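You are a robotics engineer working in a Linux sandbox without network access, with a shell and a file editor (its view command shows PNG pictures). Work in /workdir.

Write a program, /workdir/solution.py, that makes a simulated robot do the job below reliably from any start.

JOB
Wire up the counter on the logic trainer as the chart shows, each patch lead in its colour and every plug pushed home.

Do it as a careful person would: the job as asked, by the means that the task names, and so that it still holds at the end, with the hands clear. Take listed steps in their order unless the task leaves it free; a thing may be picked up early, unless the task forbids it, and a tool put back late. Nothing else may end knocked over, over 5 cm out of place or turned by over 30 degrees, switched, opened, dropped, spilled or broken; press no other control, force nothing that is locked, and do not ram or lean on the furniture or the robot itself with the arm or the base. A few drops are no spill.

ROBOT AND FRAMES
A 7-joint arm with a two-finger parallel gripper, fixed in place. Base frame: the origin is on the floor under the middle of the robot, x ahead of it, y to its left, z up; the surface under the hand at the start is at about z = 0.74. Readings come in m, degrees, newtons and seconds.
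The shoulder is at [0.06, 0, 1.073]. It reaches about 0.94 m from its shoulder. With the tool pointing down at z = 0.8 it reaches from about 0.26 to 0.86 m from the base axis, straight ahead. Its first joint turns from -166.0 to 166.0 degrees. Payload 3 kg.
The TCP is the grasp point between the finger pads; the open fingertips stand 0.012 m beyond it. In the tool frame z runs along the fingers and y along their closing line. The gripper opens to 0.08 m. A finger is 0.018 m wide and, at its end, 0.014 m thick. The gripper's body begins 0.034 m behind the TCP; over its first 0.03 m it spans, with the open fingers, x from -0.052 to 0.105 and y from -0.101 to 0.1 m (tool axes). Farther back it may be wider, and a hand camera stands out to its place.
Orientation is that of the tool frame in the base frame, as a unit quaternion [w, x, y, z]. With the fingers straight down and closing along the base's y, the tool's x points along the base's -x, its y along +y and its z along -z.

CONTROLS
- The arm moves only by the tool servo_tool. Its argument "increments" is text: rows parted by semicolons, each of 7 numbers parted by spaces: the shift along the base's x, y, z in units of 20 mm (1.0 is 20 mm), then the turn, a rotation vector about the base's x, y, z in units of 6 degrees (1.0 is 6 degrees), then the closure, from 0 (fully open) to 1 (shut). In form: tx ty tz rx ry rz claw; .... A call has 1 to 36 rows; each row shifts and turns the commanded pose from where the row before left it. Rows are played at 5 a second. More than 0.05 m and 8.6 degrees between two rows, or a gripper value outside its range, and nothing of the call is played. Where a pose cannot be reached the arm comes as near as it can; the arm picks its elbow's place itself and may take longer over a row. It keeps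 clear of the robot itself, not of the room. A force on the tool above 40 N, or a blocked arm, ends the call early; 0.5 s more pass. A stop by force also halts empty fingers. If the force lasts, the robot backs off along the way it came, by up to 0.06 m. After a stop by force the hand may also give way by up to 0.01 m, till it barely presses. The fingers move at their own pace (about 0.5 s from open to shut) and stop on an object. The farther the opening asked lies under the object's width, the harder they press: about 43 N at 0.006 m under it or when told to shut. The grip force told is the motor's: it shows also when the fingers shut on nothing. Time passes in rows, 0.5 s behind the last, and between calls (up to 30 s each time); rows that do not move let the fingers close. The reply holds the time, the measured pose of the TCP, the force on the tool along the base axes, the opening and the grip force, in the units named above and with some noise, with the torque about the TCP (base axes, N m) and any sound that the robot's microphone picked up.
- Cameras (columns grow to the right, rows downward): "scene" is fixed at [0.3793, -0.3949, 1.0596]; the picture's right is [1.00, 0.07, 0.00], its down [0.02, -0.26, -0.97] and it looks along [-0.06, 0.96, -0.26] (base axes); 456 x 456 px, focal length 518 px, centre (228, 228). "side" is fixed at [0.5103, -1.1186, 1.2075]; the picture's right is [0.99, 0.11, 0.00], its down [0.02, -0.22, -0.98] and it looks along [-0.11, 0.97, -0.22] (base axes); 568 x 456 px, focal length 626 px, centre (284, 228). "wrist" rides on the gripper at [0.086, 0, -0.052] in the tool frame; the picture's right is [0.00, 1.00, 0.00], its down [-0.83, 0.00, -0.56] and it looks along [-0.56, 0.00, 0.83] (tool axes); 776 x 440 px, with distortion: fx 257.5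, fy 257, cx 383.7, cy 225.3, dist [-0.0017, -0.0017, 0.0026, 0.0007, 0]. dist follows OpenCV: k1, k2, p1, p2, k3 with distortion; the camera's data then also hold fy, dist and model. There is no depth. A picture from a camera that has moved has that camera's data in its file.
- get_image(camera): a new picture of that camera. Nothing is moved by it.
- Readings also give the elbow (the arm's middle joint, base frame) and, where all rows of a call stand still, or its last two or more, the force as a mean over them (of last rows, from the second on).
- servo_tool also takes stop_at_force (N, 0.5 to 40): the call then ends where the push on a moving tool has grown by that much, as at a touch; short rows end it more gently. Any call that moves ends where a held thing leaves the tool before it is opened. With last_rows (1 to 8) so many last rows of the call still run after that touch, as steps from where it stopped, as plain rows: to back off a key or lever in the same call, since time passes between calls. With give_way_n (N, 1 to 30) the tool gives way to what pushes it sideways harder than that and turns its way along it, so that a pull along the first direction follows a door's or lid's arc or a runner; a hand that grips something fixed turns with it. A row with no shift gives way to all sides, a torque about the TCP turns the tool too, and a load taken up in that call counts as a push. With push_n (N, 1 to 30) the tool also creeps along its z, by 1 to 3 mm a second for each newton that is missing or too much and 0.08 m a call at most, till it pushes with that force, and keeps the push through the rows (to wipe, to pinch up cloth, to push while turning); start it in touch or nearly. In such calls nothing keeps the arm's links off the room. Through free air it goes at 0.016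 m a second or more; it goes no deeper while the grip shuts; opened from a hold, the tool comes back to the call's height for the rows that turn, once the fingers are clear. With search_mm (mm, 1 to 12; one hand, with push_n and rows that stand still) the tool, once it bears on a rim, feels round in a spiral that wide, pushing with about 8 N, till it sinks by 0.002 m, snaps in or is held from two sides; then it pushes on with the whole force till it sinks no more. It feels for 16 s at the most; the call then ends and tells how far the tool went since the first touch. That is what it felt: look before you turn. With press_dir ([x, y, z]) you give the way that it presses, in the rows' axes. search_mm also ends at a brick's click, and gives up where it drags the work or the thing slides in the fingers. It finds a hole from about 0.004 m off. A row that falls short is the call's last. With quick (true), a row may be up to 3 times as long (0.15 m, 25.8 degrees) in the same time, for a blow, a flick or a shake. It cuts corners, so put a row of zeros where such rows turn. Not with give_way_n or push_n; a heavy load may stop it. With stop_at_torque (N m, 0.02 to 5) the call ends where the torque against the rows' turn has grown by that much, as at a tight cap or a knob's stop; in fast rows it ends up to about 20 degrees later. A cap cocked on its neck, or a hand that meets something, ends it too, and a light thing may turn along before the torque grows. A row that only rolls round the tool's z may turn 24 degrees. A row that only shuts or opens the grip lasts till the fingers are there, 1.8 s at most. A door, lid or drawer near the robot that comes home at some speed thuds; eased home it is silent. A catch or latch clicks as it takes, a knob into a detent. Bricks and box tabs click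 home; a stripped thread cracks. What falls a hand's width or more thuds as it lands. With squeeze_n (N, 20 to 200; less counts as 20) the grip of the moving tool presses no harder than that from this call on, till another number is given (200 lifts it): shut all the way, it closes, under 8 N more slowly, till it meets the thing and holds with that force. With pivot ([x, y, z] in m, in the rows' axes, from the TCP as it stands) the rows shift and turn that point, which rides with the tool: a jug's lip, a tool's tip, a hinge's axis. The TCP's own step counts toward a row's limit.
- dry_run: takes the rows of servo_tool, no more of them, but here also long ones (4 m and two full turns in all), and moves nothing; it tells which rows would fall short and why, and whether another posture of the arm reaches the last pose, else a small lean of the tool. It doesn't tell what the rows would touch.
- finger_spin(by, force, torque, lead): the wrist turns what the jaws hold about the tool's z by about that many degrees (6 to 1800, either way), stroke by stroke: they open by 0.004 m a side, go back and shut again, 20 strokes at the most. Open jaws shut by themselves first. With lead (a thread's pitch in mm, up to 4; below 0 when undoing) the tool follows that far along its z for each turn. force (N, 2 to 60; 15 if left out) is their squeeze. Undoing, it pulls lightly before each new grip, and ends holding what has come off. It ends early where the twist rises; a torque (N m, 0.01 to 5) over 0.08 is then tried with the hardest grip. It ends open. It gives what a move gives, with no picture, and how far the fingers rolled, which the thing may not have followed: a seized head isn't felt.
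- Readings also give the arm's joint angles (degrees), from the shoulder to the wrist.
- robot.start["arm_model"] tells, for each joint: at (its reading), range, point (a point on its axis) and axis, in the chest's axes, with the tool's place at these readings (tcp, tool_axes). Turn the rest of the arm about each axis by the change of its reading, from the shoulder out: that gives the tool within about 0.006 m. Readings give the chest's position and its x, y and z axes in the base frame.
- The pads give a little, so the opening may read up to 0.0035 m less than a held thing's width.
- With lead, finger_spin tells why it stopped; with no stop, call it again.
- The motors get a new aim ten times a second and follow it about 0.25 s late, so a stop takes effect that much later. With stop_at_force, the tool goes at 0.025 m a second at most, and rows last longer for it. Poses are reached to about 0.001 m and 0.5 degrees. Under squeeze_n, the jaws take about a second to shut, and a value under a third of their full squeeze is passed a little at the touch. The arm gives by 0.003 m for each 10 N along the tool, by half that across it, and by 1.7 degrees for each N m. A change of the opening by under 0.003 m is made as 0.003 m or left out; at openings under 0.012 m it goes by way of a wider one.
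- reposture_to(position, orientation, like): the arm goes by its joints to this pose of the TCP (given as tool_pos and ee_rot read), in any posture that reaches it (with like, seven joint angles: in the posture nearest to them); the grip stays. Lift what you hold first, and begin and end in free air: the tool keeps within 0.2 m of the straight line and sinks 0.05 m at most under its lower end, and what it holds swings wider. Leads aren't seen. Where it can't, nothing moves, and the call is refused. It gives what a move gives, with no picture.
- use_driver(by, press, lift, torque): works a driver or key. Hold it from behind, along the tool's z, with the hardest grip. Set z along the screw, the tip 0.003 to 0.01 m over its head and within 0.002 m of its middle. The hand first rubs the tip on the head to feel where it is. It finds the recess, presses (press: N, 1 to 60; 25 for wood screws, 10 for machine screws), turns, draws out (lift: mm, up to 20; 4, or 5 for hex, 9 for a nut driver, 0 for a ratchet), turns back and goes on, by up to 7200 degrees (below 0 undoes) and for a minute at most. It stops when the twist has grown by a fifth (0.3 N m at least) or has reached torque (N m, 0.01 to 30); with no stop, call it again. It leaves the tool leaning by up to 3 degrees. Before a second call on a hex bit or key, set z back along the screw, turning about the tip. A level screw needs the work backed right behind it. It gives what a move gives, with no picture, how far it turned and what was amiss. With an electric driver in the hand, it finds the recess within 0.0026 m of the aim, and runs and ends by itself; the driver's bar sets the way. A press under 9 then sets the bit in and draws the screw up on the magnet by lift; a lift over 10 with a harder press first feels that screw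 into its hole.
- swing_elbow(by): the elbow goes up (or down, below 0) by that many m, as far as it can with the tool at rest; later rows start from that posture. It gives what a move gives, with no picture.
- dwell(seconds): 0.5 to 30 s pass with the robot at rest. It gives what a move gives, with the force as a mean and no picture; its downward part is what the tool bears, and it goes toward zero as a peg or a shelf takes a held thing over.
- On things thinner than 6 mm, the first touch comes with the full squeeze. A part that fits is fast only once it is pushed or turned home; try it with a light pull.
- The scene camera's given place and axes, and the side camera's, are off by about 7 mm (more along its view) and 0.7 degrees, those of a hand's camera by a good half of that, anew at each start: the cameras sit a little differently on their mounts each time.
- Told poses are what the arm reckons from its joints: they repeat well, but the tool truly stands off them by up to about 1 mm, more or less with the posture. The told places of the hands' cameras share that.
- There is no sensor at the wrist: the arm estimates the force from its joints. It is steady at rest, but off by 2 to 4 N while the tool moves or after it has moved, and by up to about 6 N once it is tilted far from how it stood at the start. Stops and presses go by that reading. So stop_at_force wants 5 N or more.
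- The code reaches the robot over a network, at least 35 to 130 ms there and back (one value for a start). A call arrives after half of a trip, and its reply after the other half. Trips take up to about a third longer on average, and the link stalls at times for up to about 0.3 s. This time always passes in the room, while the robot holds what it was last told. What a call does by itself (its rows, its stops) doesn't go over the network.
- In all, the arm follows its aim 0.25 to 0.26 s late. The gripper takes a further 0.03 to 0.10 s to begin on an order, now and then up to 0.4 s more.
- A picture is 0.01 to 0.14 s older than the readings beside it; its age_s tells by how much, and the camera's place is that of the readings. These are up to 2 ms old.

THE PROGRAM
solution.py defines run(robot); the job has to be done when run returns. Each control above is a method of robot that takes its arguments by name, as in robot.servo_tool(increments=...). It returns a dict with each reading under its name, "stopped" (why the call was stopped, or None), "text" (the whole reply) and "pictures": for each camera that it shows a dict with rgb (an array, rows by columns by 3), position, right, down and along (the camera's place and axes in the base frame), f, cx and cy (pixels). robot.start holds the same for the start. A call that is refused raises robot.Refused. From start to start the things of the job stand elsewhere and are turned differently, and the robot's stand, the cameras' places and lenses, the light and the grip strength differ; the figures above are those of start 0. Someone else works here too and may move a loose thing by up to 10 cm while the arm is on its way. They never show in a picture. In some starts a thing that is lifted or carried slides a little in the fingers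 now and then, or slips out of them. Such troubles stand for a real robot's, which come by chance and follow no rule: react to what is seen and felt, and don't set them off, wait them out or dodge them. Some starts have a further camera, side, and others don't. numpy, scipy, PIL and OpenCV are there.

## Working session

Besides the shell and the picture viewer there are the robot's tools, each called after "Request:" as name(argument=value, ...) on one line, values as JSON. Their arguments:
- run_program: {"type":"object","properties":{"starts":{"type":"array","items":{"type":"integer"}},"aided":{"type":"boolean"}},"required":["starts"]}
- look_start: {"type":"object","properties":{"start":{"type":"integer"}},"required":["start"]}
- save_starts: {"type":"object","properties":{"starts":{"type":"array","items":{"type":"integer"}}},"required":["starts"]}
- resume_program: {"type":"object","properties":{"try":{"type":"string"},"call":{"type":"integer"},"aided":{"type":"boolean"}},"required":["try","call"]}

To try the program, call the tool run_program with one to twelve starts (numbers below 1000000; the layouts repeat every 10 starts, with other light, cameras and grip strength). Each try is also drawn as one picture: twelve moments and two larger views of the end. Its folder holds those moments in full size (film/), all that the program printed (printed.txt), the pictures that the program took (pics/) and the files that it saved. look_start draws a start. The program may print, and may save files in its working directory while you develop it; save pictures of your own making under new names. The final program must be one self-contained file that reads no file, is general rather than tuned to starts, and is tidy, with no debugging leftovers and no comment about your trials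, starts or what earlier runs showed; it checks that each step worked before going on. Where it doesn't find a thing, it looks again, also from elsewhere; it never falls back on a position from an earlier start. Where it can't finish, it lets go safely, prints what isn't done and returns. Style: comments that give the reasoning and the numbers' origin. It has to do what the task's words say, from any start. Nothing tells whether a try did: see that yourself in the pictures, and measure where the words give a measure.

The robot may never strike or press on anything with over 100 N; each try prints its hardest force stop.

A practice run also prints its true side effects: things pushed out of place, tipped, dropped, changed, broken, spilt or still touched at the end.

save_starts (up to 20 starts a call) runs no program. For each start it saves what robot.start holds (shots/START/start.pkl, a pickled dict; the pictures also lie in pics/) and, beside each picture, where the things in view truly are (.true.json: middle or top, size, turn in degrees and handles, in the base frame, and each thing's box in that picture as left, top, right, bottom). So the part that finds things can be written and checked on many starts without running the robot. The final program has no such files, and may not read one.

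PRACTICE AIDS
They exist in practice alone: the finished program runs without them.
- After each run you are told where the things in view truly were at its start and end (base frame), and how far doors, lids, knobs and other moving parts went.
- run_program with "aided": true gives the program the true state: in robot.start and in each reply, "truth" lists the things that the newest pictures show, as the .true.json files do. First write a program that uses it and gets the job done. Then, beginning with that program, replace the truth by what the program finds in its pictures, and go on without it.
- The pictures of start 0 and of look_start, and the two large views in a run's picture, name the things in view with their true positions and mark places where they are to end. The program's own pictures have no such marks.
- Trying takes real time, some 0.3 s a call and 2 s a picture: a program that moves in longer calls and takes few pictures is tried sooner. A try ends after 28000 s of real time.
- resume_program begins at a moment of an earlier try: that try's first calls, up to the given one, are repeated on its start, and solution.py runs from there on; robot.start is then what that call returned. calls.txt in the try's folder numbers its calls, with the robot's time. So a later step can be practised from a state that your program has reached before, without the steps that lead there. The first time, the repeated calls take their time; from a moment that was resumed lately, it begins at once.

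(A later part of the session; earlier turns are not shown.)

```bash
cd /workdir; cat src/f_job.py src/x_dbg.py
```

```text
# The chart: colour, first socket, second socket. Then where the second plug is laid down meanwhile,
# on the free mat and with its cord nearly straight, and the azimuth in which that cord is led off.
# The order clears each of these places before it is needed.
LEADS = [('green', '4', 'Q4', (-100, -165), 30), ('blue', '8', 'Q8', (-110, -165), 30),
         ('yellow', '2', 'Q2', (-72, -165), 30), ('red', '1', 'Q1', (-60, -165), 30),
         ('white', 'CLK', 'SLOW', (-87, -163), 115), ('black', 'OUT', 'CLEAR', (-275, -160), 25)]
# Where the camera points at each socket, so that the fingers pass between the neighbours and the
# hand stays clear of the chart.
SIDES = {'8': 45, '4': 45, '2': 45, '1': 45, 'OUT': -20, 'SLOW': -65,
         'Q8': -120, 'Q4': -120, 'Q2': -118, 'Q1': -115, 'CLK': -65, 'CLEAR': -60}
# Where on the case's top edge each plug is swung upright, and which way the camera points there. The
# camera comes down over the panel, so its lane has to be free; and with the lead's first plug to
# the left of the lane the cord does not wind round a finger.
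LANES = {'4': (100, -85, 90), 'Q4': (100, -85, 90), '8': (100, -85, 90), 'Q8': (100, -85, 90),
         '2': (128, -85, 90), 'Q2': (128, -85, 90), '1': (128, -85, 90), 'Q1': (140, -12, 180),
         'CLK': (-140, -12, 0), 'SLOW': (-140, -12, 0), 'OUT': (-72, -85, 90), 'CLEAR': (-72, -85, 90)}
GRIP = np.array([-0.5, 0.0, 7.0])       # where the barrel is pinched, in the tool's frame
LOW = 70.0                              # the tool's height while it draws a lead over the table
STILL = [(np.zeros(3), np.zeros(3))]


class Job:
    def __init__(self, robot):
        self.arm = Arm(robot)
        robot.arm = self.arm  #D
        self.bench = Bench(self.arm)
        self.hints = {}     # colour: where its loose plug was last seen or laid
        log('## frame', self.arm.frame.origin, self.arm.frame.yaw, 'mount', self.bench.mount * 10, 'chart', np.array(self.bench.chart) * [100, 1])  #D

    def loose_plugs(self, pictures, colour, middle, reach):
        views = [self.bench.view(picture) for picture in pictures]
        likes = [likeness(view.rgb, self.bench.white, colour) for view in views]
        plugs = [plug for plug in find_plugs(views, likes, middle, reach)
                 if self.bench.clearance(plug.middle[None], table=False) > 1 and plug.fit > 0.3]
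        log('   plugs', colour, [(round(float(p.fit), 2), np.round(p.middle).astype(int).tolist(), round(azimuth(p.axis)), round(np.degrees(np.arcsin(-p.axis[2])))) for p in plugs[:4]])  #D
        return [plug for plug in plugs if plug.fit > 0.45]

    def look_from(self, places, lean=0.0):
        pictures = []
        for place in places:
            self.arm.move(place, hand(-90, lean), 200)
            pictures.append(self.bench.look())
        return pictures

    def survey(self):
        """Notes where each lead lies. Two rows of three views cover the table twice."""
        self.arm.reposture(np.array([-220, -140, 220]), hand(-90))
        pictures = self.look_from([(x, y, 220) for x, y in ((-220, -140), (0, -140), (200, -140), (200, 10), (0, 10), (-220, 10))])
        for colour, _, second, _, _ in LEADS:
            plugs = self.loose_plugs(pictures, colour, np.array([-30, -50, 0]), 400) if second not in self.bench.filled else []
            self.hints[colour] = plugs[0].middle if plugs else None

    def find(self, colour):
        """The loose plugs of a colour."""
        for again in (False, True):
            if again or self.hints.get(colour) is None:
                self.survey()
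            spot = self.hints[colour]
            if spot is not None:
                over = np.array([np.clip(spot[0], -270, 270), min(spot[1], 30), 165])
                self.arm.move(np.r_[self.arm.place[:2], max(self.arm.place[2], 150)], speed=200)
                self.arm.reposture(over + [-55, -15, 0], hand(-90))
                pictures = [self.bench.look()] + self.look_from([over + [55, 15, 0]])
                plugs = self.loose_plugs(pictures, colour, spot, 150)
                if plugs:
                    return [plug for plug in plugs if plug.fit > plugs[0].fit - 0.2]
        raise Trouble('no loose plug is found')

    def plan_grasp(self, plug):
        """The best way to pinch a plug across its barrel, camera on the pin's side, or None:
        (cost, the tool's place, its axes, the opening, where along the plug it is pinched)."""
        side, dip = azimuth(plug.axis), np.degrees(np.arcsin(-plug.axis[2]))
        plans = []
        for along, lean, opening in itertools.product((-12, -9, -6), (0, 10, -10, 20, -20), (24, 18)):
            axes = hand(side, lean)
            fingers, rest = (points @ axes.T for points in hand_points(opening))
            place = plug.at(along) - axes @ GRIP
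            rise = max(0, TABLE + 1.5 - (place + fingers)[:, 2].min())      # the fingertips just clear the table
            place = place + rise * UP
            gap = min(min(self.bench.clearance(place + back * UP + fingers, table=False) + 2,
                          self.bench.clearance(place + back * UP + rest)) for back in (0, 15, 35))
            if gap > 2.5 and rise < 4.5:
                cost = (along + 12) / 2 + abs(dip + lean - 20) / 25 + abs(lean) / 10 + (24 - opening) / 6 + rise / 2 + 12 / gap
                plans.append((cost, place, axes, opening, along))
        return min(plans, key=lambda plan: plan[0], default=None)

    def pick(self, colour):
        """Picks up a loose plug of that colour; gives where along it the fingers pinch, and its swing."""
        arm = self.arm
        self.tag(colour, 'find')  #D
        plugs = self.find(colour)
        plans = [(plan[0] - 5 * plug.fit, plug, plan) for plug in plugs for plan in [self.plan_grasp(plug)] if plan]
        if not plans:
            raise Trouble('the plug lies too near to something')
        _, plug, (_, place, axes, arm.opening, _) = min(plans, key=lambda plan: plan[0])
        self.hints[colour] = plug.middle
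        # Two near views fix the plug to a millimetre, and show that it is still there.
        self.tag(colour, 'near')  #D
        level_hand = hand(azimuth(plug.axis))
        aside = level_hand[:, 1] * (45 if level_hand[:, 1] @ place > 0 else -45)
        arm.reposture(np.r_[(place + aside)[:2], 110], level_hand)
        pictures = [self.bench.look()]
        arm.move(np.r_[(place - 15 * level_hand[:, 0])[:2], 55], level_hand)
        pictures.append(self.bench.look())
        plugs = [other for other in self.loose_plugs(pictures, colour, plug.middle, 30)
                 if np.linalg.norm(other.middle - plug.middle) < 12 and other.axis @ plug.axis > 0.8]
        plan = plugs and self.plan_grasp(plugs[0])
        if not plan:
            raise Trouble('the plug is not as it seemed')
        _, place, axes, arm.opening, along = plan
        log('## grasp', place, plan[0], np.round(side_and_tilt(axes)[0]), np.round(np.linalg.norm(side_and_tilt(axes)[1])), arm.opening, along); inhand(arm, colour, 'table')  #D
        arm.follow([(place + 35 * UP, axes), (place + 8 * UP, axes)], 100)
        arm.move(place, axes, 25)
        arm.grip(0, squeeze_n=20)       # light enough for the barrel to turn between the pads
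        self.check_hold()
        arm.move(np.r_[place[:2], LOW], level_hand, 100)
        return along, swing_of(Plug(GRIP, plugs[0].axis @ axes))

    def tag(self, *tag):  #D
        self.arm.robot.tag = tag  #D

    def check_hold(self):
        if not 8.5 < self.arm.width < 13:       # the barrel reads 10 to 12, the cord 2 to 3
            raise Trouble('the barrel is not between the fingers')

    def lay(self, colour, rest, heading):
        """Lifts the whole lead over everything and lays its other plug down, pin trailing."""
        arm, way, axes = self.arm, level(heading), hand(heading)
        rest = np.array([*rest, 0.0])
        # The lead hangs 290 mm down and swings once a second; easing each move over that time
        # leaves it hanging still.
        arm.move(np.r_[arm.place[:2], 370], speed=130, ease=5)
        arm.move(rest - 22 * way + 370 * UP, axes, 130, ease=5)
        self.check_hold()
        scene(arm, colour, 'hang')  #D
        arm.follow([(rest + ahead * way + height * UP, axes) for ahead, height in
                    ((-22, 275), (-10, 247), (95, 232), (175, 165))], 80, ease=3)
        scene(arm, colour, 'laid')  #D
        self.hints[colour] = rest

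    def swing_upright(self, colour, socket, along, swing):
        """Presses the pin against the case's wall so that the plug turns between the pads until it
        points nearly along the fingers."""
        arm = self.arm
        *edge, side = LANES[socket]
        edge, inward, length = np.array([*edge, 0.0]), level(side), TIP - along
        # The way there keeps in front of the case, and so off the plugs that are in place.
        goal = edge - 48 * inward + LOW * UP
        corner = [] if side == 90 or arm.place[1] > -HALF[1] else [np.array([goal[0], arm.place[1], LOW])]
        arm.follow([(place, hand(side)) for place in corner + [goal]], 120)
        self.check_hold()
        self.tag(colour, 'before')  #D
        view = self.bench.view(self.bench.look(tolerance=0))
        plug = fit_held(view, shades(view.rgb, self.bench.white), likeness(view.rgb, self.bench.white, colour),
                        arm.place, arm.axes, GRIP, along, [0.56, 0, 0.83], swing + np.arange(-20, 21, 2))
        log('   seen', plug.fit, 'prior', swing, 'beta', swing_of(plug), 'c', plug.middle); inhand(arm, colour, 'before')  #D
        # The arc begins beyond the largest likely swing, since a lower pin just meets the wall later.
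        # The pin has to point down by some 20 degrees, or the wall would push it back instead; the
        # hand leans for that, by 23 degrees at most, where the camera comes near the panel.
        swing, pinch = max(swing, swing_of(plug)) + 2, plug.at(along) * [1, 0, 1]
        lean = -np.clip(swing - 70, 0, 23)
        poses = []
        for share in np.linspace(0, 1, 18):
            slant, late = np.radians((swing + lean) * (1 - share)), max(0, 2 * share - 1)
            axes = hand(side, lean * (1 - late))
            tip = edge + inward * (1 - 3 * late ** 2) - 12 * UP
            poses.append((tip - length * (inward * np.sin(slant) - UP * np.cos(slant)) - axes @ pinch, axes))
        first, axes = poses[0]
        arm.follow([(np.r_[(first - 12 * inward)[:2], LOW - 10], axes), (first - 6 * inward, axes)], 90)
        if not arm.follow(poses, 30):
            arm.shift(30 * UP - 15 * inward)
            raise Trouble('the hand met something at the wall')
        arm.grip(0, squeeze_n=200)
        self.check_hold()

    def see_nose(self, plug):
        view = self.bench.view(self.bench.look(tolerance=0))
        return fit_nose(view, self.arm.place, self.arm.axes, plug, UP)

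    def press_flat(self, colour, socket):
        """Presses the barrel flat against the wall; gives the plug in the tool's frame. A pin that
        leans by 4 degrees wedges in its socket, and this leaves it straight within one."""
        arm = self.arm
        *edge, side = LANES[socket]
        edge, inward, axes = np.array([*edge, 0.0]), level(side), hand(side)
        if arm.place[2] > LOW:
            arm.move(np.r_[(edge - 13 * inward)[:2], arm.place[2]], speed=100)
            arm.move(arm.place, axes)
        # At a height of 16 the fingertips clear the panel, and the pin the table, by 4 mm. The barrel
        # turns at 5 N until it lies flat, and then not before 14 N.
        arm.follow([(edge - out * inward + height * UP, axes) for out, height in ((12, arm.place[2]), (13, 24), (11, 16))], 60)
        felt = not arm.shift(15 * inward, 3.5, stop_at_force=9)
        touch = arm.pose[0]
        arm.follow([(arm.place - 8 * inward, axes), (arm.place - 20 * inward + 60 * UP, axes)], 90, rest=1)
        self.check_hold()
        self.tag(colour, 'upright')  #D
        view = self.bench.view(self.bench.look(tolerance=0))       # the push may have slid the case
        offset = (edge - arm.frame.from_base(touch)) @ inward - BARREL + 0.5     # pads and barrel give a little
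        plug = fit_nose(view, arm.place, arm.axes, Plug(np.array([offset, 0, 20]), UP), UP)
        log('   flat', felt, plug.middle, plug.fit); inhand(arm, colour, 'upright')  #D
        if not felt or abs(offset + 1) > 6:
            raise Trouble('the plug did not turn upright')
        return plug

    def insert(self, colour, socket, plug):
        """Pushes the upright plug home; if that fails, it is lifted out again and False is given."""
        arm, axes = self.arm, hand(SIDES[socket])
        aim = SOCKETS[socket] - axes @ plug.at(TIP)     # the tool's place when the tip is at the socket's mouth
        arm.move(np.r_[arm.place[:2], aim[2] + 70], axes)
        arm.follow([(aim + 70 * UP, axes), (aim + 12 * UP, axes)], 90, rest=1)
        self.check_hold()
        self.tag(colour, 'hover')  #D
        seen = self.see_nose(plug)
        log('   hover', seen.middle - plug.middle, seen.fit); inhand(arm, colour, 'hover')  #D
        arm.heard = ''
        # A millimetre in the picture is a slide of as much, or a tilt of 3 degrees.
        if np.linalg.norm(seen.middle - plug.middle) < 1.0:
            # The mouth takes a pin that is 2 mm off. Sideways the picture is exact; the other way is felt for.
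            for off in (0, 3, -3):
                arm.move(aim + off * axes[:, 0] + 4 * UP, axes, 30, rest=1)
                arm.shift(-12 * UP, 8, stop_at_force=7)
                log('   felt', off, 'depth', aim[2] - arm.place[2], 'hand', (arm.place - aim) @ axes)  #D
                if aim[2] - arm.place[2] > 3.5:
                    self.push(aim)
                    break
                arm.shift(5 * UP, 30)
        self.tag(colour, 'in'); self.bench.look(); inhand(arm, colour, 'in ' + arm.heard); log('   end', (arm.place - aim) @ axes)  #D
        arm.shift(UP * np.clip(0.4 * arm.force[2], 0, 14), 40)      # takes the strain out of the arm
        if 'snap' in arm.heard:
            self.bench.filled[socket] = colour
            arm.grip(18)
        arm.shift(30 * UP, 50)
        arm.shift(60 * UP)
        scene(arm, colour, 'up')  #D
        return socket in self.bench.filled

    def push(self, aim):
        """Pushes on until the plug snaps home, rocking it between pushes in case it is wedged."""
        arm = self.arm
        for force, rock in ((24, 0), (30, 0), (30, 3.5), (30, -7)):
            if rock:
                arm.shift(UP * 0.4 * (arm.force[2] - 4), 40)
                arm.shift(rock * arm.axes[:, 0], 10)
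            arm.play(STILL * 7, push_n=force, give_way_n=3, press_dir=[0, 0, -1])
            log('   pushed', force, rock, arm.heard, (arm.place - aim) @ arm.axes, 'F', arm.force @ arm.axes)  #D
            if 'snap' not in arm.heard and force == 30 and aim[2] - arm.place[2] > 9:
                arm.shift(-4 * UP, 8)       # 9 N more than the 30 that can be asked for
            if 'snap' in arm.heard or arm.place[2] < 21:      # lower, the fingers would reach the button
                return

    def let_go(self, colour, rest, heading):
        """Puts down whatever is held, pin outwards, on the free mat, and lifts the hand."""
        arm = self.arm
        if arm.opening == 0 and arm.width > 1:
            spot = np.array([*rest, 0.0]) + 30 * level(heading)
            arm.move(np.r_[arm.place[:2], max(arm.place[2], 110)])
            arm.move(spot + arm.place[2] * UP, hand(heading + 180), 100)
            arm.move(spot + (TABLE + 55) * UP, speed=80)
            arm.shift(-30 * UP, 20, stop_at_force=6)
            self.hints[colour] = spot
        arm.grip(30)
        arm.move(np.r_[arm.place[:2], max(arm.place[2], 150)], speed=100)

    def plug_in(self, colour, socket, first, rest, heading):
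        for attempt in range(3):
            log('## =====', colour, socket, attempt)  #D
            try:
                along, swing = self.pick(colour)
                if first:
                    self.lay(colour, rest, heading)
                self.swing_upright(colour, socket, along, swing)
                for _ in range(3):
                    if self.insert(colour, socket, self.press_flat(colour, socket)):
                        return True
                raise Trouble('the plug does not go home')
            except Trouble as trouble:
                print(f'{colour} plug for {socket}: {trouble}')
                log('## TROUBLE', colour, socket, trouble)  #D
                self.let_go(colour, rest, heading)
        return False


def run(robot):
    robot = Spy(robot)  #D
    try:
        job = Job(robot)
    except Trouble as trouble:
        print(f'Not done: no lead is wired, as {trouble}.')
        return
    for colour, first, second, rest, heading in LEADS:
        if not (job.plug_in(colour, first, True, rest, heading) and job.plug_in(colour, second, False, rest, heading)):
            print(f'Not done: the {colour} lead from {first} to {second}.')
    log('## END', len(job.bench.filled))  #D

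import time, pickle
_log=open('log.txt','w',buffering=1)
def log(*a): _log.write(' '.join(str(np.round(x,1).tolist() if isinstance(x,np.ndarray) else (round(float(x),2) if isinstance(x,(float,np.floating)) else x)) for x in a)+'\n')
_SKIP=('text','truth','pictures','time_s','tool_pos','ee_rot','ft_force','torque','width','grasp_force','joint angles','elbow','chest position','chest axes',"joints allow a turn about the tool's z of",'mean force','stops so far')
class Spy:
    def __init__(s,r): s.r=r; s.start=r.start; s.Refused=r.Refused; s.arm=None; s.tag=('',''); s.truth=[]; s.n=0; s.pics=[]; s.t0=time.time()
    def __getattr__(s,name):
        f=getattr(s.r,name)
        def call(**kw):
            s.n+=1; o=f(**kw); s.truth=o.get('truth',s.truth)
            if name=='get_image' and s.arm:
                p=o['pictures'][kw['camera']]
                s.pics.append(dict(n=s.n,tag=s.tag,cam=kw['camera'],position=list(p['position']),truth=[t for t in o.get('truth',[]) if 'plug' in t['name']],frame=(s.arm.frame.origin,s.arm.frame.yaw),place=s.arm.place,axes=s.arm.axes,width=s.arm.width))
                pickle.dump(s.pics,open('pics.pkl','wb'))
            if 'tool_pos' in o and s.arm:
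                old=s.arm.reading,s.arm.pose,s.arm.heard; s.arm.note(o); sd,tl=side_and_tilt(s.arm.axes)
                log(' ',s.n,name[:4],o['time_s'],s.arm.place,round(sd),round(np.linalg.norm(tl)),'F',s.arm.force,'w',s.arm.width,'q',np.round(o['joint angles']).astype(int).tolist(),f'{time.time()-s.t0:.0f}s',{k:v for k,v in kw.items() if k not in('increments','position','orientation','like')} or '',{k:str(v)[:150] for k,v in o.items() if k not in _SKIP and v} or '')
                s.arm.reading,s.arm.pose,s.arm.heard=old
            return o
        return call
def true_plugs(arm,col):
    out=[]
    for t in arm.robot.truth:
        if t['name']==col+' patch plug':
            y,ti=np.radians(t['yaw']),np.radians(t.get('tilt',0))
            out.append((arm.frame.from_base(np.array(t['centre'])*1000),np.array([np.sin(y)*np.sin(ti),-np.cos(y)*np.sin(ti),-np.cos(ti)])@arm.frame.axes))
    return out
def inhand(a,col,tag=''):
    ps=true_plugs(a,col)
    if not ps: log('##',tag,'not seen'); return
    c,d=min(ps,key=lambda q:np.linalg.norm(q[0]-a.place))
    cl=a.axes.T@(c-a.place); dl=a.axes.T@d
    log('##',tag,'c',cl,'tilt',round(np.degrees(np.arccos(np.clip(dl[2],-1,1)))),'|',[(np.round(c).astype(int).tolist(),round(azimuth(d)),round(np.degrees(np.arcsin(-d[2])))) for c,d in ps])
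    return cl,dl
def scene(a,col,tag):
    a.robot.tag=(col,tag); a.robot.get_image(camera='scene'); inhand(a,col,tag)
```

```bash
cd /workdir; cat src/b_cal.py src/c_see.py src/d_fit.py src/e_bench.py; cat dev/lg.py; ls dev runs | tail -80
```

```text
def find_trainer(arm):
    """Sets the arm's frame on the trainer's panel; gives the wrist camera's mount and the pictures."""
    height = 740 - TABLE
    picture, first = arm.robot.start['pictures']['wrist'], arm.bearing(arm.place)
    for swing in (0, -30, 30, -60, 60, None):
        # A glimpse of a few sockets is followed up from above, where a true find fits by over 0.4.
        fit, frame = spot_trainer(View(picture), height)
        if fit > 0.12 and abs(wrap(frame.yaw + 90 - azimuth(frame.origin - SHOULDER))) < 75:
            arm.frame = frame
            arm.reposture(np.array([0, -60, 280]), hand(-90, 20))
            picture = arm.picture()
            fit, arm.frame = spot_trainer(View(picture), height)
            if fit > 0.4:
                break
        arm.frame = Frame()
        if swing is None:
            raise Trouble('the trainer is not found')
        arm.reposture(SHOULDER + 450 * level(first + swing) + 1080 * UP, hand(first + swing + 180, 10))
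        picture = arm.picture()
    # Rolling the hand tells the camera's sideways error from the panel's place; leaning it and
    # changing the height tell the rest.
    pictures, mount = [picture], np.zeros(6)
    for place, side, lean in (((0, -50, 110), -90, 25), ((20, 10, 90), -130, 0),
                              ((-40, -10, 90), 0, 0), ((0, -80, 100), 90, 0)):
        arm.move(place, hand(side, lean))
        pictures.append(arm.picture())
    arm.frame, mount = adjust(pictures, arm.frame, mount, (10, 5, 2.5))
    return mount, pictures


# Log colour ratios (red / green, blue / green) of the leads against the panel's white.
TINTS = {'red': (1.0, -0.1), 'yellow': (0.22, -0.95), 'green': (-0.53, -0.44), 'blue': (-0.43, 0.59)}
NEUTRAL = np.array([0.03, -0.02])


def ramp(value, low, high):
    return np.clip((value - low) / (high - low), 0, 1)


def shades(rgb, white):
    """For each pixel its two log colour ratios and its log brightness, against the panel's white."""
    smooth = (cv2.GaussianBlur(rgb.astype(np.float32), (0, 0), 0.7) + 6) / np.float32(white + 6)
    return np.log(np.dstack([smooth[..., ::2] / smooth[..., 1:2], smooth.mean(2)]))


def likeness(rgb, white, colour):
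    """For each pixel, from 0 to 1, how much it looks like a lead of that colour."""
    shade = shades(rgb, white)
    tint, light = shade[..., :2], shade[..., 2]
    if colour in TINTS:
        hue = unit(np.array(TINTS[colour]))
        along, across = tint @ hue, np.abs(tint @ [hue[1], -hue[0]])
        # The mat has the green lead's hue at 0.21, a third of its strength.
        like = ramp(along, 0.27, 0.55) * ramp(across / np.maximum(along, 0.1), 0.6, 0.35)
    else:
        like = ramp(np.linalg.norm(cv2.GaussianBlur(tint, (0, 0), 0.7) - NEUTRAL, axis=2), 0.19, 0.07)
        if colour == 'white':       # judged against its surroundings, as the hand's shadow halves the light
            around = np.log((cv2.medianBlur(rgb, 75) + 6.0).mean(2) / (white + 6).mean())
            like *= ramp(light - around, 0.03, 0.45)
        else:
            like *= ramp(light, -0.15, -0.7)
    return like.astype(np.float32)


# A plug along its axis, from its middle, measured in close pictures: the pin (radius 1.8) ends at
# 24.5, the barrel spans -14..10, and a cone tapers from there to the cord (radius 1.7) at -24.
TIP, FRONT, BACK, TAIL, BARREL = 24.5, 10.0, -14.0, -24.0, 5.8
# Marks on its outline: place along the axis, distance from it, and the face that bounds it there
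# (0 the side, 1 and -1 the barrel's ends, 2 the tip).
BODY = np.array([(s, side * r, face) for side in (1, -1) for s, r, face in
                 [(s, BARREL, 0) for s in np.linspace(-12.5, 8.5, 7)]
                 + [(-17, 3.7, 0), (-20, 3.1, 0), (-23, 2.6, 0), (-27, 1.7, 0), (-31, 1.7, 0)]
                 + [(FRONT, r, 1) for r in (2.8, 3.5, 4.2, 4.9)] + [(BACK, r, -1) for r in (4.6, 5.1)]])
PIN = np.array([(s, r, 0) for s in (18.5, 20.5, 22.5) for r in (-1.7, 1.7)] + [(TIP, r, 2) for r in (-0.5, 0, 0.5)])
NOSE = np.array([(s, side * r, face) for side in (1, -1) for s, r, face in
                 [(s, BARREL, 0) for s in (-2, 1, 4, 7)] + [(FRONT, r, 1) for r in np.arange(2, 5.1, 0.5)]])
FINGER_ROW = 300        # the fingers cover the wrist picture from about row 310 down


def in_case(points, margin=0.0):
    return (np.abs(points[..., :2]) < HALF + margin).all(-1) & (points[..., 2] < margin)


def in_sight(view, points):
    """Whether points are in the picture, above the fingers and not behind the trainer's case."""
    pixels = view.project(points)
    inside = ((pixels > 5) & (pixels < [view.rgb.shape[1] - 5, FINGER_ROW])).all(-1)
    ray = view.place - points
    at_panel = points + ray * (np.maximum(-points[..., 2:], 0) / ray[..., 2:])
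    return inside & ~((points[..., 2] < 0) & (np.abs(at_panel[..., :2]) < HALF).all(-1))


def outline(view, marks, middles, axes, spread):
    """For each pose of a plug: places a little inside and outside of these marks on its outline as
    the camera sees it, and whether the barrel leaves them in sight."""
    middles, axes = middles[:, None], axes[:, None]
    s, r, face = marks.T[:, :, None]
    ray = middles + s * axes - view.place
    across = unit(np.cross(axes, ray))
    upward = np.cross(axes, across)                 # from the axis towards the camera
    lengthwise = np.cross(unit(ray), across)
    cos = (unit(ray) * axes).sum(-1, keepdims=True)
    sin = np.sqrt(1 - cos ** 2)
    rim = np.sqrt(BARREL ** 2 - r ** 2)
    points = middles + s * axes + r * across + (np.abs(face) == 1) * face * np.sign(cos) * rim * upward
    points += (face == 2) * 2 * (lengthwise - axes)     # the tip is half a ball
    normals = unit(np.where(face == 0, r * across, face * rim * lengthwise + np.abs(cos) * r * across))
    step = normals * spread * (0.5 + 0.7 * np.linalg.norm(ray, axis=-1, keepdims=True) / view.focal[0])
    clear = (s >= BACK) | ((BACK - s) * sin > rim * np.abs(cos) + 0.5)
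    return points - step, points + step, points - 0.7 * np.abs(r) * normals, clear[..., 0]


def plug_scores(views, likes, middles, axes, spread):
    """How well loose plugs at these poses fit the pictures, from 0 to 1."""
    total, count = 0.0, 0.0
    for view, like in zip(views, likes):
        inside, outside, core, weight = outline(view, BODY, middles, axes, spread)
        contrast = 0.7 * view.sample(like, inside) + 0.3 * view.sample(like, core) - view.sample(like, outside)
        # A cord can pass for one side of a barrel but not for both, so the weaker side counts most.
        left, right = np.split(contrast, 2, axis=1)
        both = 0.7 * np.minimum(left, right) + 0.3 * np.maximum(left, right)
        seen = in_sight(view, middles)
        fit = (np.tile(both, 2) * weight).sum(1) / weight.shape[1]
        total, count = total + seen * np.sqrt(np.maximum(fit, 0) + 0.01), count + seen
    # It takes two pictures to fix a place, and a loose plug rests on the table or on the panel.
    ends = middles[:, None] + axes[:, None] * np.array([TIP, FRONT, BACK])[:, None]
    lowest = ends[..., 2] - np.linalg.norm(axes[:, :2], axis=1)[:, None] * [2, BARREL, BARREL]
    gap = (lowest - np.where((np.abs(ends[..., :2]) < HALF).all(-1), 0, TABLE)).min(1)
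    return (total / np.maximum(count, 2)) ** 2 * (1 - 0.3 * ramp(gap, 3, 30)) * (1 - ramp(-gap, 1, 10))


def search(score, start, scatter, rounds, count=200):
    """Finds a maximum by drawing samples ever closer round the best ones; score also gets the
    outline's spread in pixels, which narrows as the samples do."""
    random = np.random.default_rng(0)
    mean, shape = np.array(start, float), np.diag(np.square(scatter))
    for spread in np.geomspace(2.5, 1.3, rounds):
        samples = random.multivariate_normal(mean, shape, count, method='cholesky')
        best = samples[np.argsort(score(samples, spread))[-count // 10:]]
        shape = 0.3 * shape + 0.7 * (best - mean).T @ (best - mean) / len(best)
        mean = best.mean(0)
    return mean, score(mean[None], spread)[0]


class Plug:
    """A plug's middle, the direction of its pin and how well that fits the pictures."""

    def __init__(self, middle, axis, fit=0.0):
        self.middle, self.axis, self.fit = middle, unit(axis), fit

    def at(self, along):
        return self.middle + np.multiply.outer(along, self.axis)


def fit_plug(views, likes, guess, reach=3.0):
    """Refines a guess that is right to about reach mm and 15 degrees."""
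    basis = np.linalg.svd(guess.axis[None])[2][1:]
    x, fit = search(lambda x, spread: plug_scores(views, likes, x[:, :3], unit(guess.axis + x[:, 3:] @ basis), spread),
                    [*guess.middle, 0, 0], [reach, reach, reach, 0.25, 0.25], 14)
    return Plug(x[:3], guess.axis + x[3:] @ basis, fit)


def find_plugs(views, likes, middle, reach):
    """All plugs of one colour within reach of a place, the best fitting first."""
    step = 2.0
    disc = cv2.getStructuringElement(cv2.MORPH_ELLIPSE, (5, 5)).astype(np.float32)
    seeds = []
    # A barrel is where all views show the colour over a disc wider than a cord.
    for height in np.arange(TABLE + BARREL, 25, 8):
        points = grid(np.r_[middle[:2], height], int(reach / step), step)
        seen = np.array([in_sight(view, points) for view in views])
        colour = np.array([view.sample(like, points) for view, like in zip(views, likes)])
        common = np.where(seen, colour, 1).min(0) * (seen.sum(0) >= 2) * ~in_case(points)
        thick = cv2.filter2D(common.astype(np.float32), -1, disc / disc.sum())
        thick -= 0.7 * cv2.blur(common.astype(np.float32), (15, 15))
        peaks = (thick > 0.15) & (thick == cv2.dilate(thick, np.ones((7, 7))))
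        seeds += zip(thick[peaks], points[peaks])
    directions = np.array([level(a) * np.cos(dip) - UP * np.sin(dip) for dip in np.radians([0, 25, 50, 80])
                           for a in np.arange(0, 360, 15)])
    guesses = []
    for _, seed in sorted(seeds, key=lambda seed: -seed[0])[:40]:
        axes = np.tile(directions, (3, 1))
        middles = seed + axes * np.repeat([-4, 2, 8], len(directions))[:, None]
        scores = plug_scores(views, likes, middles, axes, 2.5)
        for way in (1, -1):     # a barrel looks much alike from both ends, so both ways are tried
            best = np.argmax(scores - (way * axes @ axes[scores.argmax()] < 0))
            guesses.append(Plug(middles[best], axes[best], scores[best]))
    fitted, tried = [], []
    for guess in sorted(guesses, key=lambda plug: -plug.fit):
        if len(tried) < 12 and not any(np.linalg.norm(guess.middle - other.middle) < 12
                                       and guess.axis @ other.axis > 0.7 for other in tried):
            tried.append(guess)
            fitted.append(fit_plug(views, likes, guess))
    plugs = []
    for plug in sorted(fitted, key=lambda plug: -plug.fit):
        if all(np.linalg.norm(plug.at(np.linspace(-20, 15, 8))[:, None] - other.at(np.linspace(-20, 15, 8)), axis=2).min(1).mean() > 9
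               for other in plugs):
            plugs.append(plug)
    return plugs


def swing_of(plug):
    """How far a held plug's pin is swung from the fingers' direction towards the camera."""
    return np.degrees(np.arctan2(plug.axis[0], plug.axis[2]))


def fit_held(view, shade, like, place, axes, anchor, along, slide, swings):
    """The plug between the fingers, in the tool's frame. One picture does not tell its distance, so
    the plug's point at along is taken to lie on a line: through anchor, in the direction slide."""
    shift, aside, swing = (v.ravel() for v in np.meshgrid(np.arange(-9, 9.1, 0.5), [-0.7, 0, 0.7], swings))
    directions = np.column_stack([np.sin(np.radians(swing)), 0 * swing, np.cos(np.radians(swing))])
    middles = anchor + np.outer(shift, slide) + np.outer(aside, [0, 1, 0]) - along * directions
    features = np.dstack([shade * np.float32([2, 2, 1]), like])
    scores = -0.05 * (shift / 9) ** 2
    # The hand shades the plug and the pin is bare metal, so any change of shade counts as an edge.
    for marks, by_colour in ((BODY[BODY[:, 0] > TAIL], 0.4), (PIN, 0.0)):
        inside, outside, _, clear = outline(view, marks, place + middles @ axes.T, directions @ axes.T, 0.9)
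        change = view.sample(features, inside) - view.sample(features, outside)
        edge = (1 - by_colour) * np.tanh(np.linalg.norm(change[..., :3], axis=2) / 0.35) + by_colour * change[..., 3]
        scores = scores + (edge * clear * np.where(marks[:, 2] > 0, 2, 1)).sum(1) / 52
    best = scores.argmax()
    return Plug(middles[best], directions[best], scores[best])


def fit_nose(view, place, axes, plug, slide):
    """An upright plug in the tool's frame, moved sideways and in the direction slide till the front
    of its barrel fits the picture. That edge shows against any ground, and repeats to 0.2 mm."""
    shift, aside = (v.ravel() for v in np.meshgrid(np.arange(-7, 7, 0.1), np.arange(-1.8, 1.9, 0.15)))
    middles = plug.middle * [1, 0, 1] + np.outer(shift, slide) + np.outer(aside, [0, 1, 0])
    inside, outside, _, _ = outline(view, NOSE, place + middles @ axes.T, np.tile(axes @ plug.axis, (len(shift), 1)), 0.9)
    image = cv2.GaussianBlur(view.rgb.astype(np.float32), (0, 0), 0.8)
    scores = np.sqrt(np.linalg.norm(view.sample(image, inside) - view.sample(image, outside), axis=2)).mean(1)
    return Plug(middles[scores.argmax()], plug.axis, scores.max())


def hand_points(opening):
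    """Points on the parts of the hand that come near things, in the tool's frame. The sizes are
    those given for the gripper; the camera is a 36 mm cube on a stalk."""
    def box(xs, ys, zs):
        return np.stack(np.meshgrid(*(np.linspace(a, b, int(abs(b - a) / 8) + 2) for a, b in (xs, ys, zs))), -1).reshape(-1, 3)

    half = opening / 2
    finger = np.vstack([box((-9, 9), (half, half + 14), (-12, 12)), box((-9, 9), (half + 5, half + 20), (-34, -20))])
    rest = np.vstack([box((-25, 25), (-100, 100), (-34, -42)), box((-52, -25), (-15, 15), (-45, -60)),
                      box((25, 70), (-10, 10), (-45, -53)), box((70, 106), (-18, 18), (-39, -75))])
    return np.vstack([finger, finger * [1, -1, 1]]), rest


def ink(view):
    """How much darker each pixel is than its surroundings: the print on the panel stands out."""
    grey = cv2.cvtColor(view.rgb, cv2.COLOR_RGB2GRAY)
    return np.clip(np.log((cv2.medianBlur(grey, 21) + 6.0) / (grey + 6.0)), 0, 0.5).astype(np.float32)


class Bench:
    """What is known of the trainer and its surroundings, and the looks that keep it up to date."""

    def __init__(self, arm):
        self.arm = arm
        self.mount, pictures = find_trainer(arm)
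        self.filled = {}        # socket: colour of the plug that is home in it
        views = [View(picture, arm.frame, self.mount) for picture in pictures]
        self.white = np.median(views[0].sample(views[0].rgb, grid(np.zeros(3), 20, 4.0)).reshape(-1, 3), 0)
        self.chart = self.find_chart(views[0])
        # The panel's print, taken while no lead covers it, later tells whether the trainer has slid.
        self.spots = grid(np.zeros(3), 136, 1.0)[55:-55]
        seen = np.array([in_sight(view, self.spots) for view in views])
        self.print = (seen * [view.sample(ink(view), self.spots) for view in views]).sum(0) / np.maximum(seen.sum(0), 1)

    def find_chart(self, view):
        """Slope and offset of the chart's foot: where paper first shows behind the trainer."""
        points = grid(np.array([0, 225, TABLE]), 120, 1.0)[:100, ::4]
        paper = cv2.blur(view.sample(shades(view.rgb, self.white)[..., 2].copy(), points), (1, 3)) > -0.1
        found = paper.any(0)
        if found.sum() < 20:
            return 0.0, points[0, 0, 1]
        slope, offset, _, _ = theilslopes(points[paper.argmax(0), 0, 1][found], points[0, found, 0], method='joint')
        return slope, offset

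    def clearance(self, points, table=True):
        """Least distance of points from the table, the case, the chart, the button and the plugs in place."""
        x, y, z = points.T
        beyond = np.abs(points - TABLE * UP) - np.r_[HALF, -TABLE]
        gaps = [np.linalg.norm(np.maximum(beyond, 0), axis=1) + np.minimum(beyond.max(1), 0)]
        if table:
            gaps.append(z - TABLE)
        # The chart leans back by 20 degrees; 8 mm allow for the error of its foot.
        gaps.append(np.maximum((self.chart[0] * x + self.chart[1] - 8 - y) * 0.94 + (z - TABLE) * 0.34, np.abs(x) - 330))
        for foot, height in [(BUTTON, 6)] + [(SOCKETS[name], FRONT - TAIL + 4) for name in self.filled]:
            gaps.append(np.hypot(np.hypot(x - foot[0], y - foot[1]), np.maximum(z - height, 0)) - BARREL)
        return np.min(gaps)

    def match(self, picture, frame):
        """Fits the print to a picture, starting from a frame: (fit, the better frame, how far off it was)."""
        view = View(picture, frame, self.mount)
        seen = in_sight(view, self.spots)
        if seen.mean() < 0.12:
            return None, frame, 0.0
        dark = ink(view)
        printed = seen & (self.print > 0.08)
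        some = np.linspace(0, printed.sum() - 1, 1200).astype(int)
        spots, weights = self.spots[printed][some], self.print[printed][some]
        middle = spots.mean(0)

        def score(x, spread):
            angle, arms = np.radians(x[:, 2])[:, None, None], spots - middle
            moved = middle + arms * np.cos(angle) + np.cross(UP, arms) * np.sin(angle) + x[:, None] * [1, 1, 0]
            return view.sample(cv2.GaussianBlur(dark, (0, 0), (spread - 1) ** 2 + 0.5), moved) @ weights / (weights @ weights)

        x, fit = search(score, [0, 0, 0], [2.5, 2.5, 1.0], 9, 120)
        yaw = x[2] if abs(x[2]) > 0.6 else 0.0      # less is within the error of one view
        origin = middle + x * [1, 1, 0] - turn(UP * yaw) @ middle
        return fit, Frame(frame.to_base(origin), frame.yaw + yaw), np.hypot(*x[:2]) + 3 * abs(yaw)

    def search_widely(self, picture):
        """A rough frame for a trainer that has moved by up to 130 mm and 45 degrees."""
        frame = self.arm.frame
        view = View(picture, frame, self.mount)
        points = grid(np.zeros(3), 145, 2.0)
        plan = view.sample(cv2.GaussianBlur(ink(view), (0, 0), 1.5), points)
        plan = (plan - cv2.blur(plan, (9, 9))) * in_sight(view, points)
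        pattern = np.pad(cv2.blur(np.float32(self.print), (3, 3))[::2, ::2], ((40, 39), (12, 12)))
        best = (0.0, frame)
        for yaw in np.arange(-45, 45.1, 1.5):
            turned = cv2.warpAffine(pattern, cv2.getRotationMatrix2D((80, 80.5), -yaw, 1), (161, 161))
            _, score, _, (column, row) = cv2.minMaxLoc(cv2.matchTemplate(np.float32(plan), turned, cv2.TM_CCORR))
            if score > best[0]:
                best = (score, Frame(frame.to_base(2.0 * np.array([column - 65, row - 65, 0])), frame.yaw + yaw))
        return best[1]

    def look(self, tolerance=3.0):
        """Takes a picture, and moves the frame along if the trainer is off by more than tolerance mm."""
        picture = self.arm.picture()
        fit, frame, off = self.match(picture, self.arm.frame)
        if fit is not None and fit < 0.5:       # a true match fits by 0.55 to 1.1, a false one by under 0.35
            (fit, frame, _), off = self.match(picture, self.search_widely(picture)), np.inf
        if fit is not None and fit > 0.5 and off > tolerance:
            log('## trainer slid' if off > 3 else '   track', self.arm.frame.from_base(frame.origin), frame.yaw - self.arm.frame.yaw, fit)  #D
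            self.arm.frame = frame
        elif fit is not None and fit <= 0.5: log('## lost', fit)  #D
        return picture

    def view(self, picture):
        return View(picture, self.arm.frame, self.mount)
import re,sys
# lg.py run from_pattern [count] : compact log
r=sys.argv[1]; pat=sys.argv[2] if len(sys.argv)>2 else ''; n=int(sys.argv[3]) if len(sys.argv)>3 else 60; moves=len(sys.argv)>4
on=False
for l in open(f'/workdir/runs/{r}/log.txt'):
    if not on and re.search(pat,l): on=True
    if not on: continue
    ismove=re.match(r'\s+\d+ (serv|repo)',l)
    if ismove and not moves: continue
    if l.startswith('   track'): continue
    l=re.sub(r" q \[.*?\] \d+s","",l); l=re.sub(r"'press_dir': \[0, 0, -1\]|'give_way_n': 2, ","",l); l=l.replace(', ',',').replace('.0,',',').replace('.0]',']')
    print(l[:200].rstrip()); n-=1
    if n<=0: break
base.py
cam.py
crop.py
data.py
e1.py
e2.py
e3.py
e4.py
e5.py
e6.py
e7.py
e8.py
exp.py
fake.py
harness.py
lay.py
lg.py
lib.py
m1.py
mont.py
plan.py
show.py
t1.py
t10.py
t11.py
t12.py
t13.py
t14.py
t15.py
t16.py
t2.py
t3.py
t4.py
t5.py
t6.py
t7.py
t8.py
t9.py
x1.py
x2.py

runs:
002_start0
003_start0
004_start0
004_start10
005_start0
005_start10
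006_start0
007_start0
008_start0
009_start0
009_start2
009_start4
009_start7
010_start0
010_start15
010_start2
010_start9
011_start20
011_start21
011_start22
011_start23
011_start25
011_start27
012_start21
013_start21
014_start21
015_start21
016_start21
017_start30
017_start31
017_start32
017_start33
017_start34
017_start35
017_start36
017_start37
017_start38
017_start39
```

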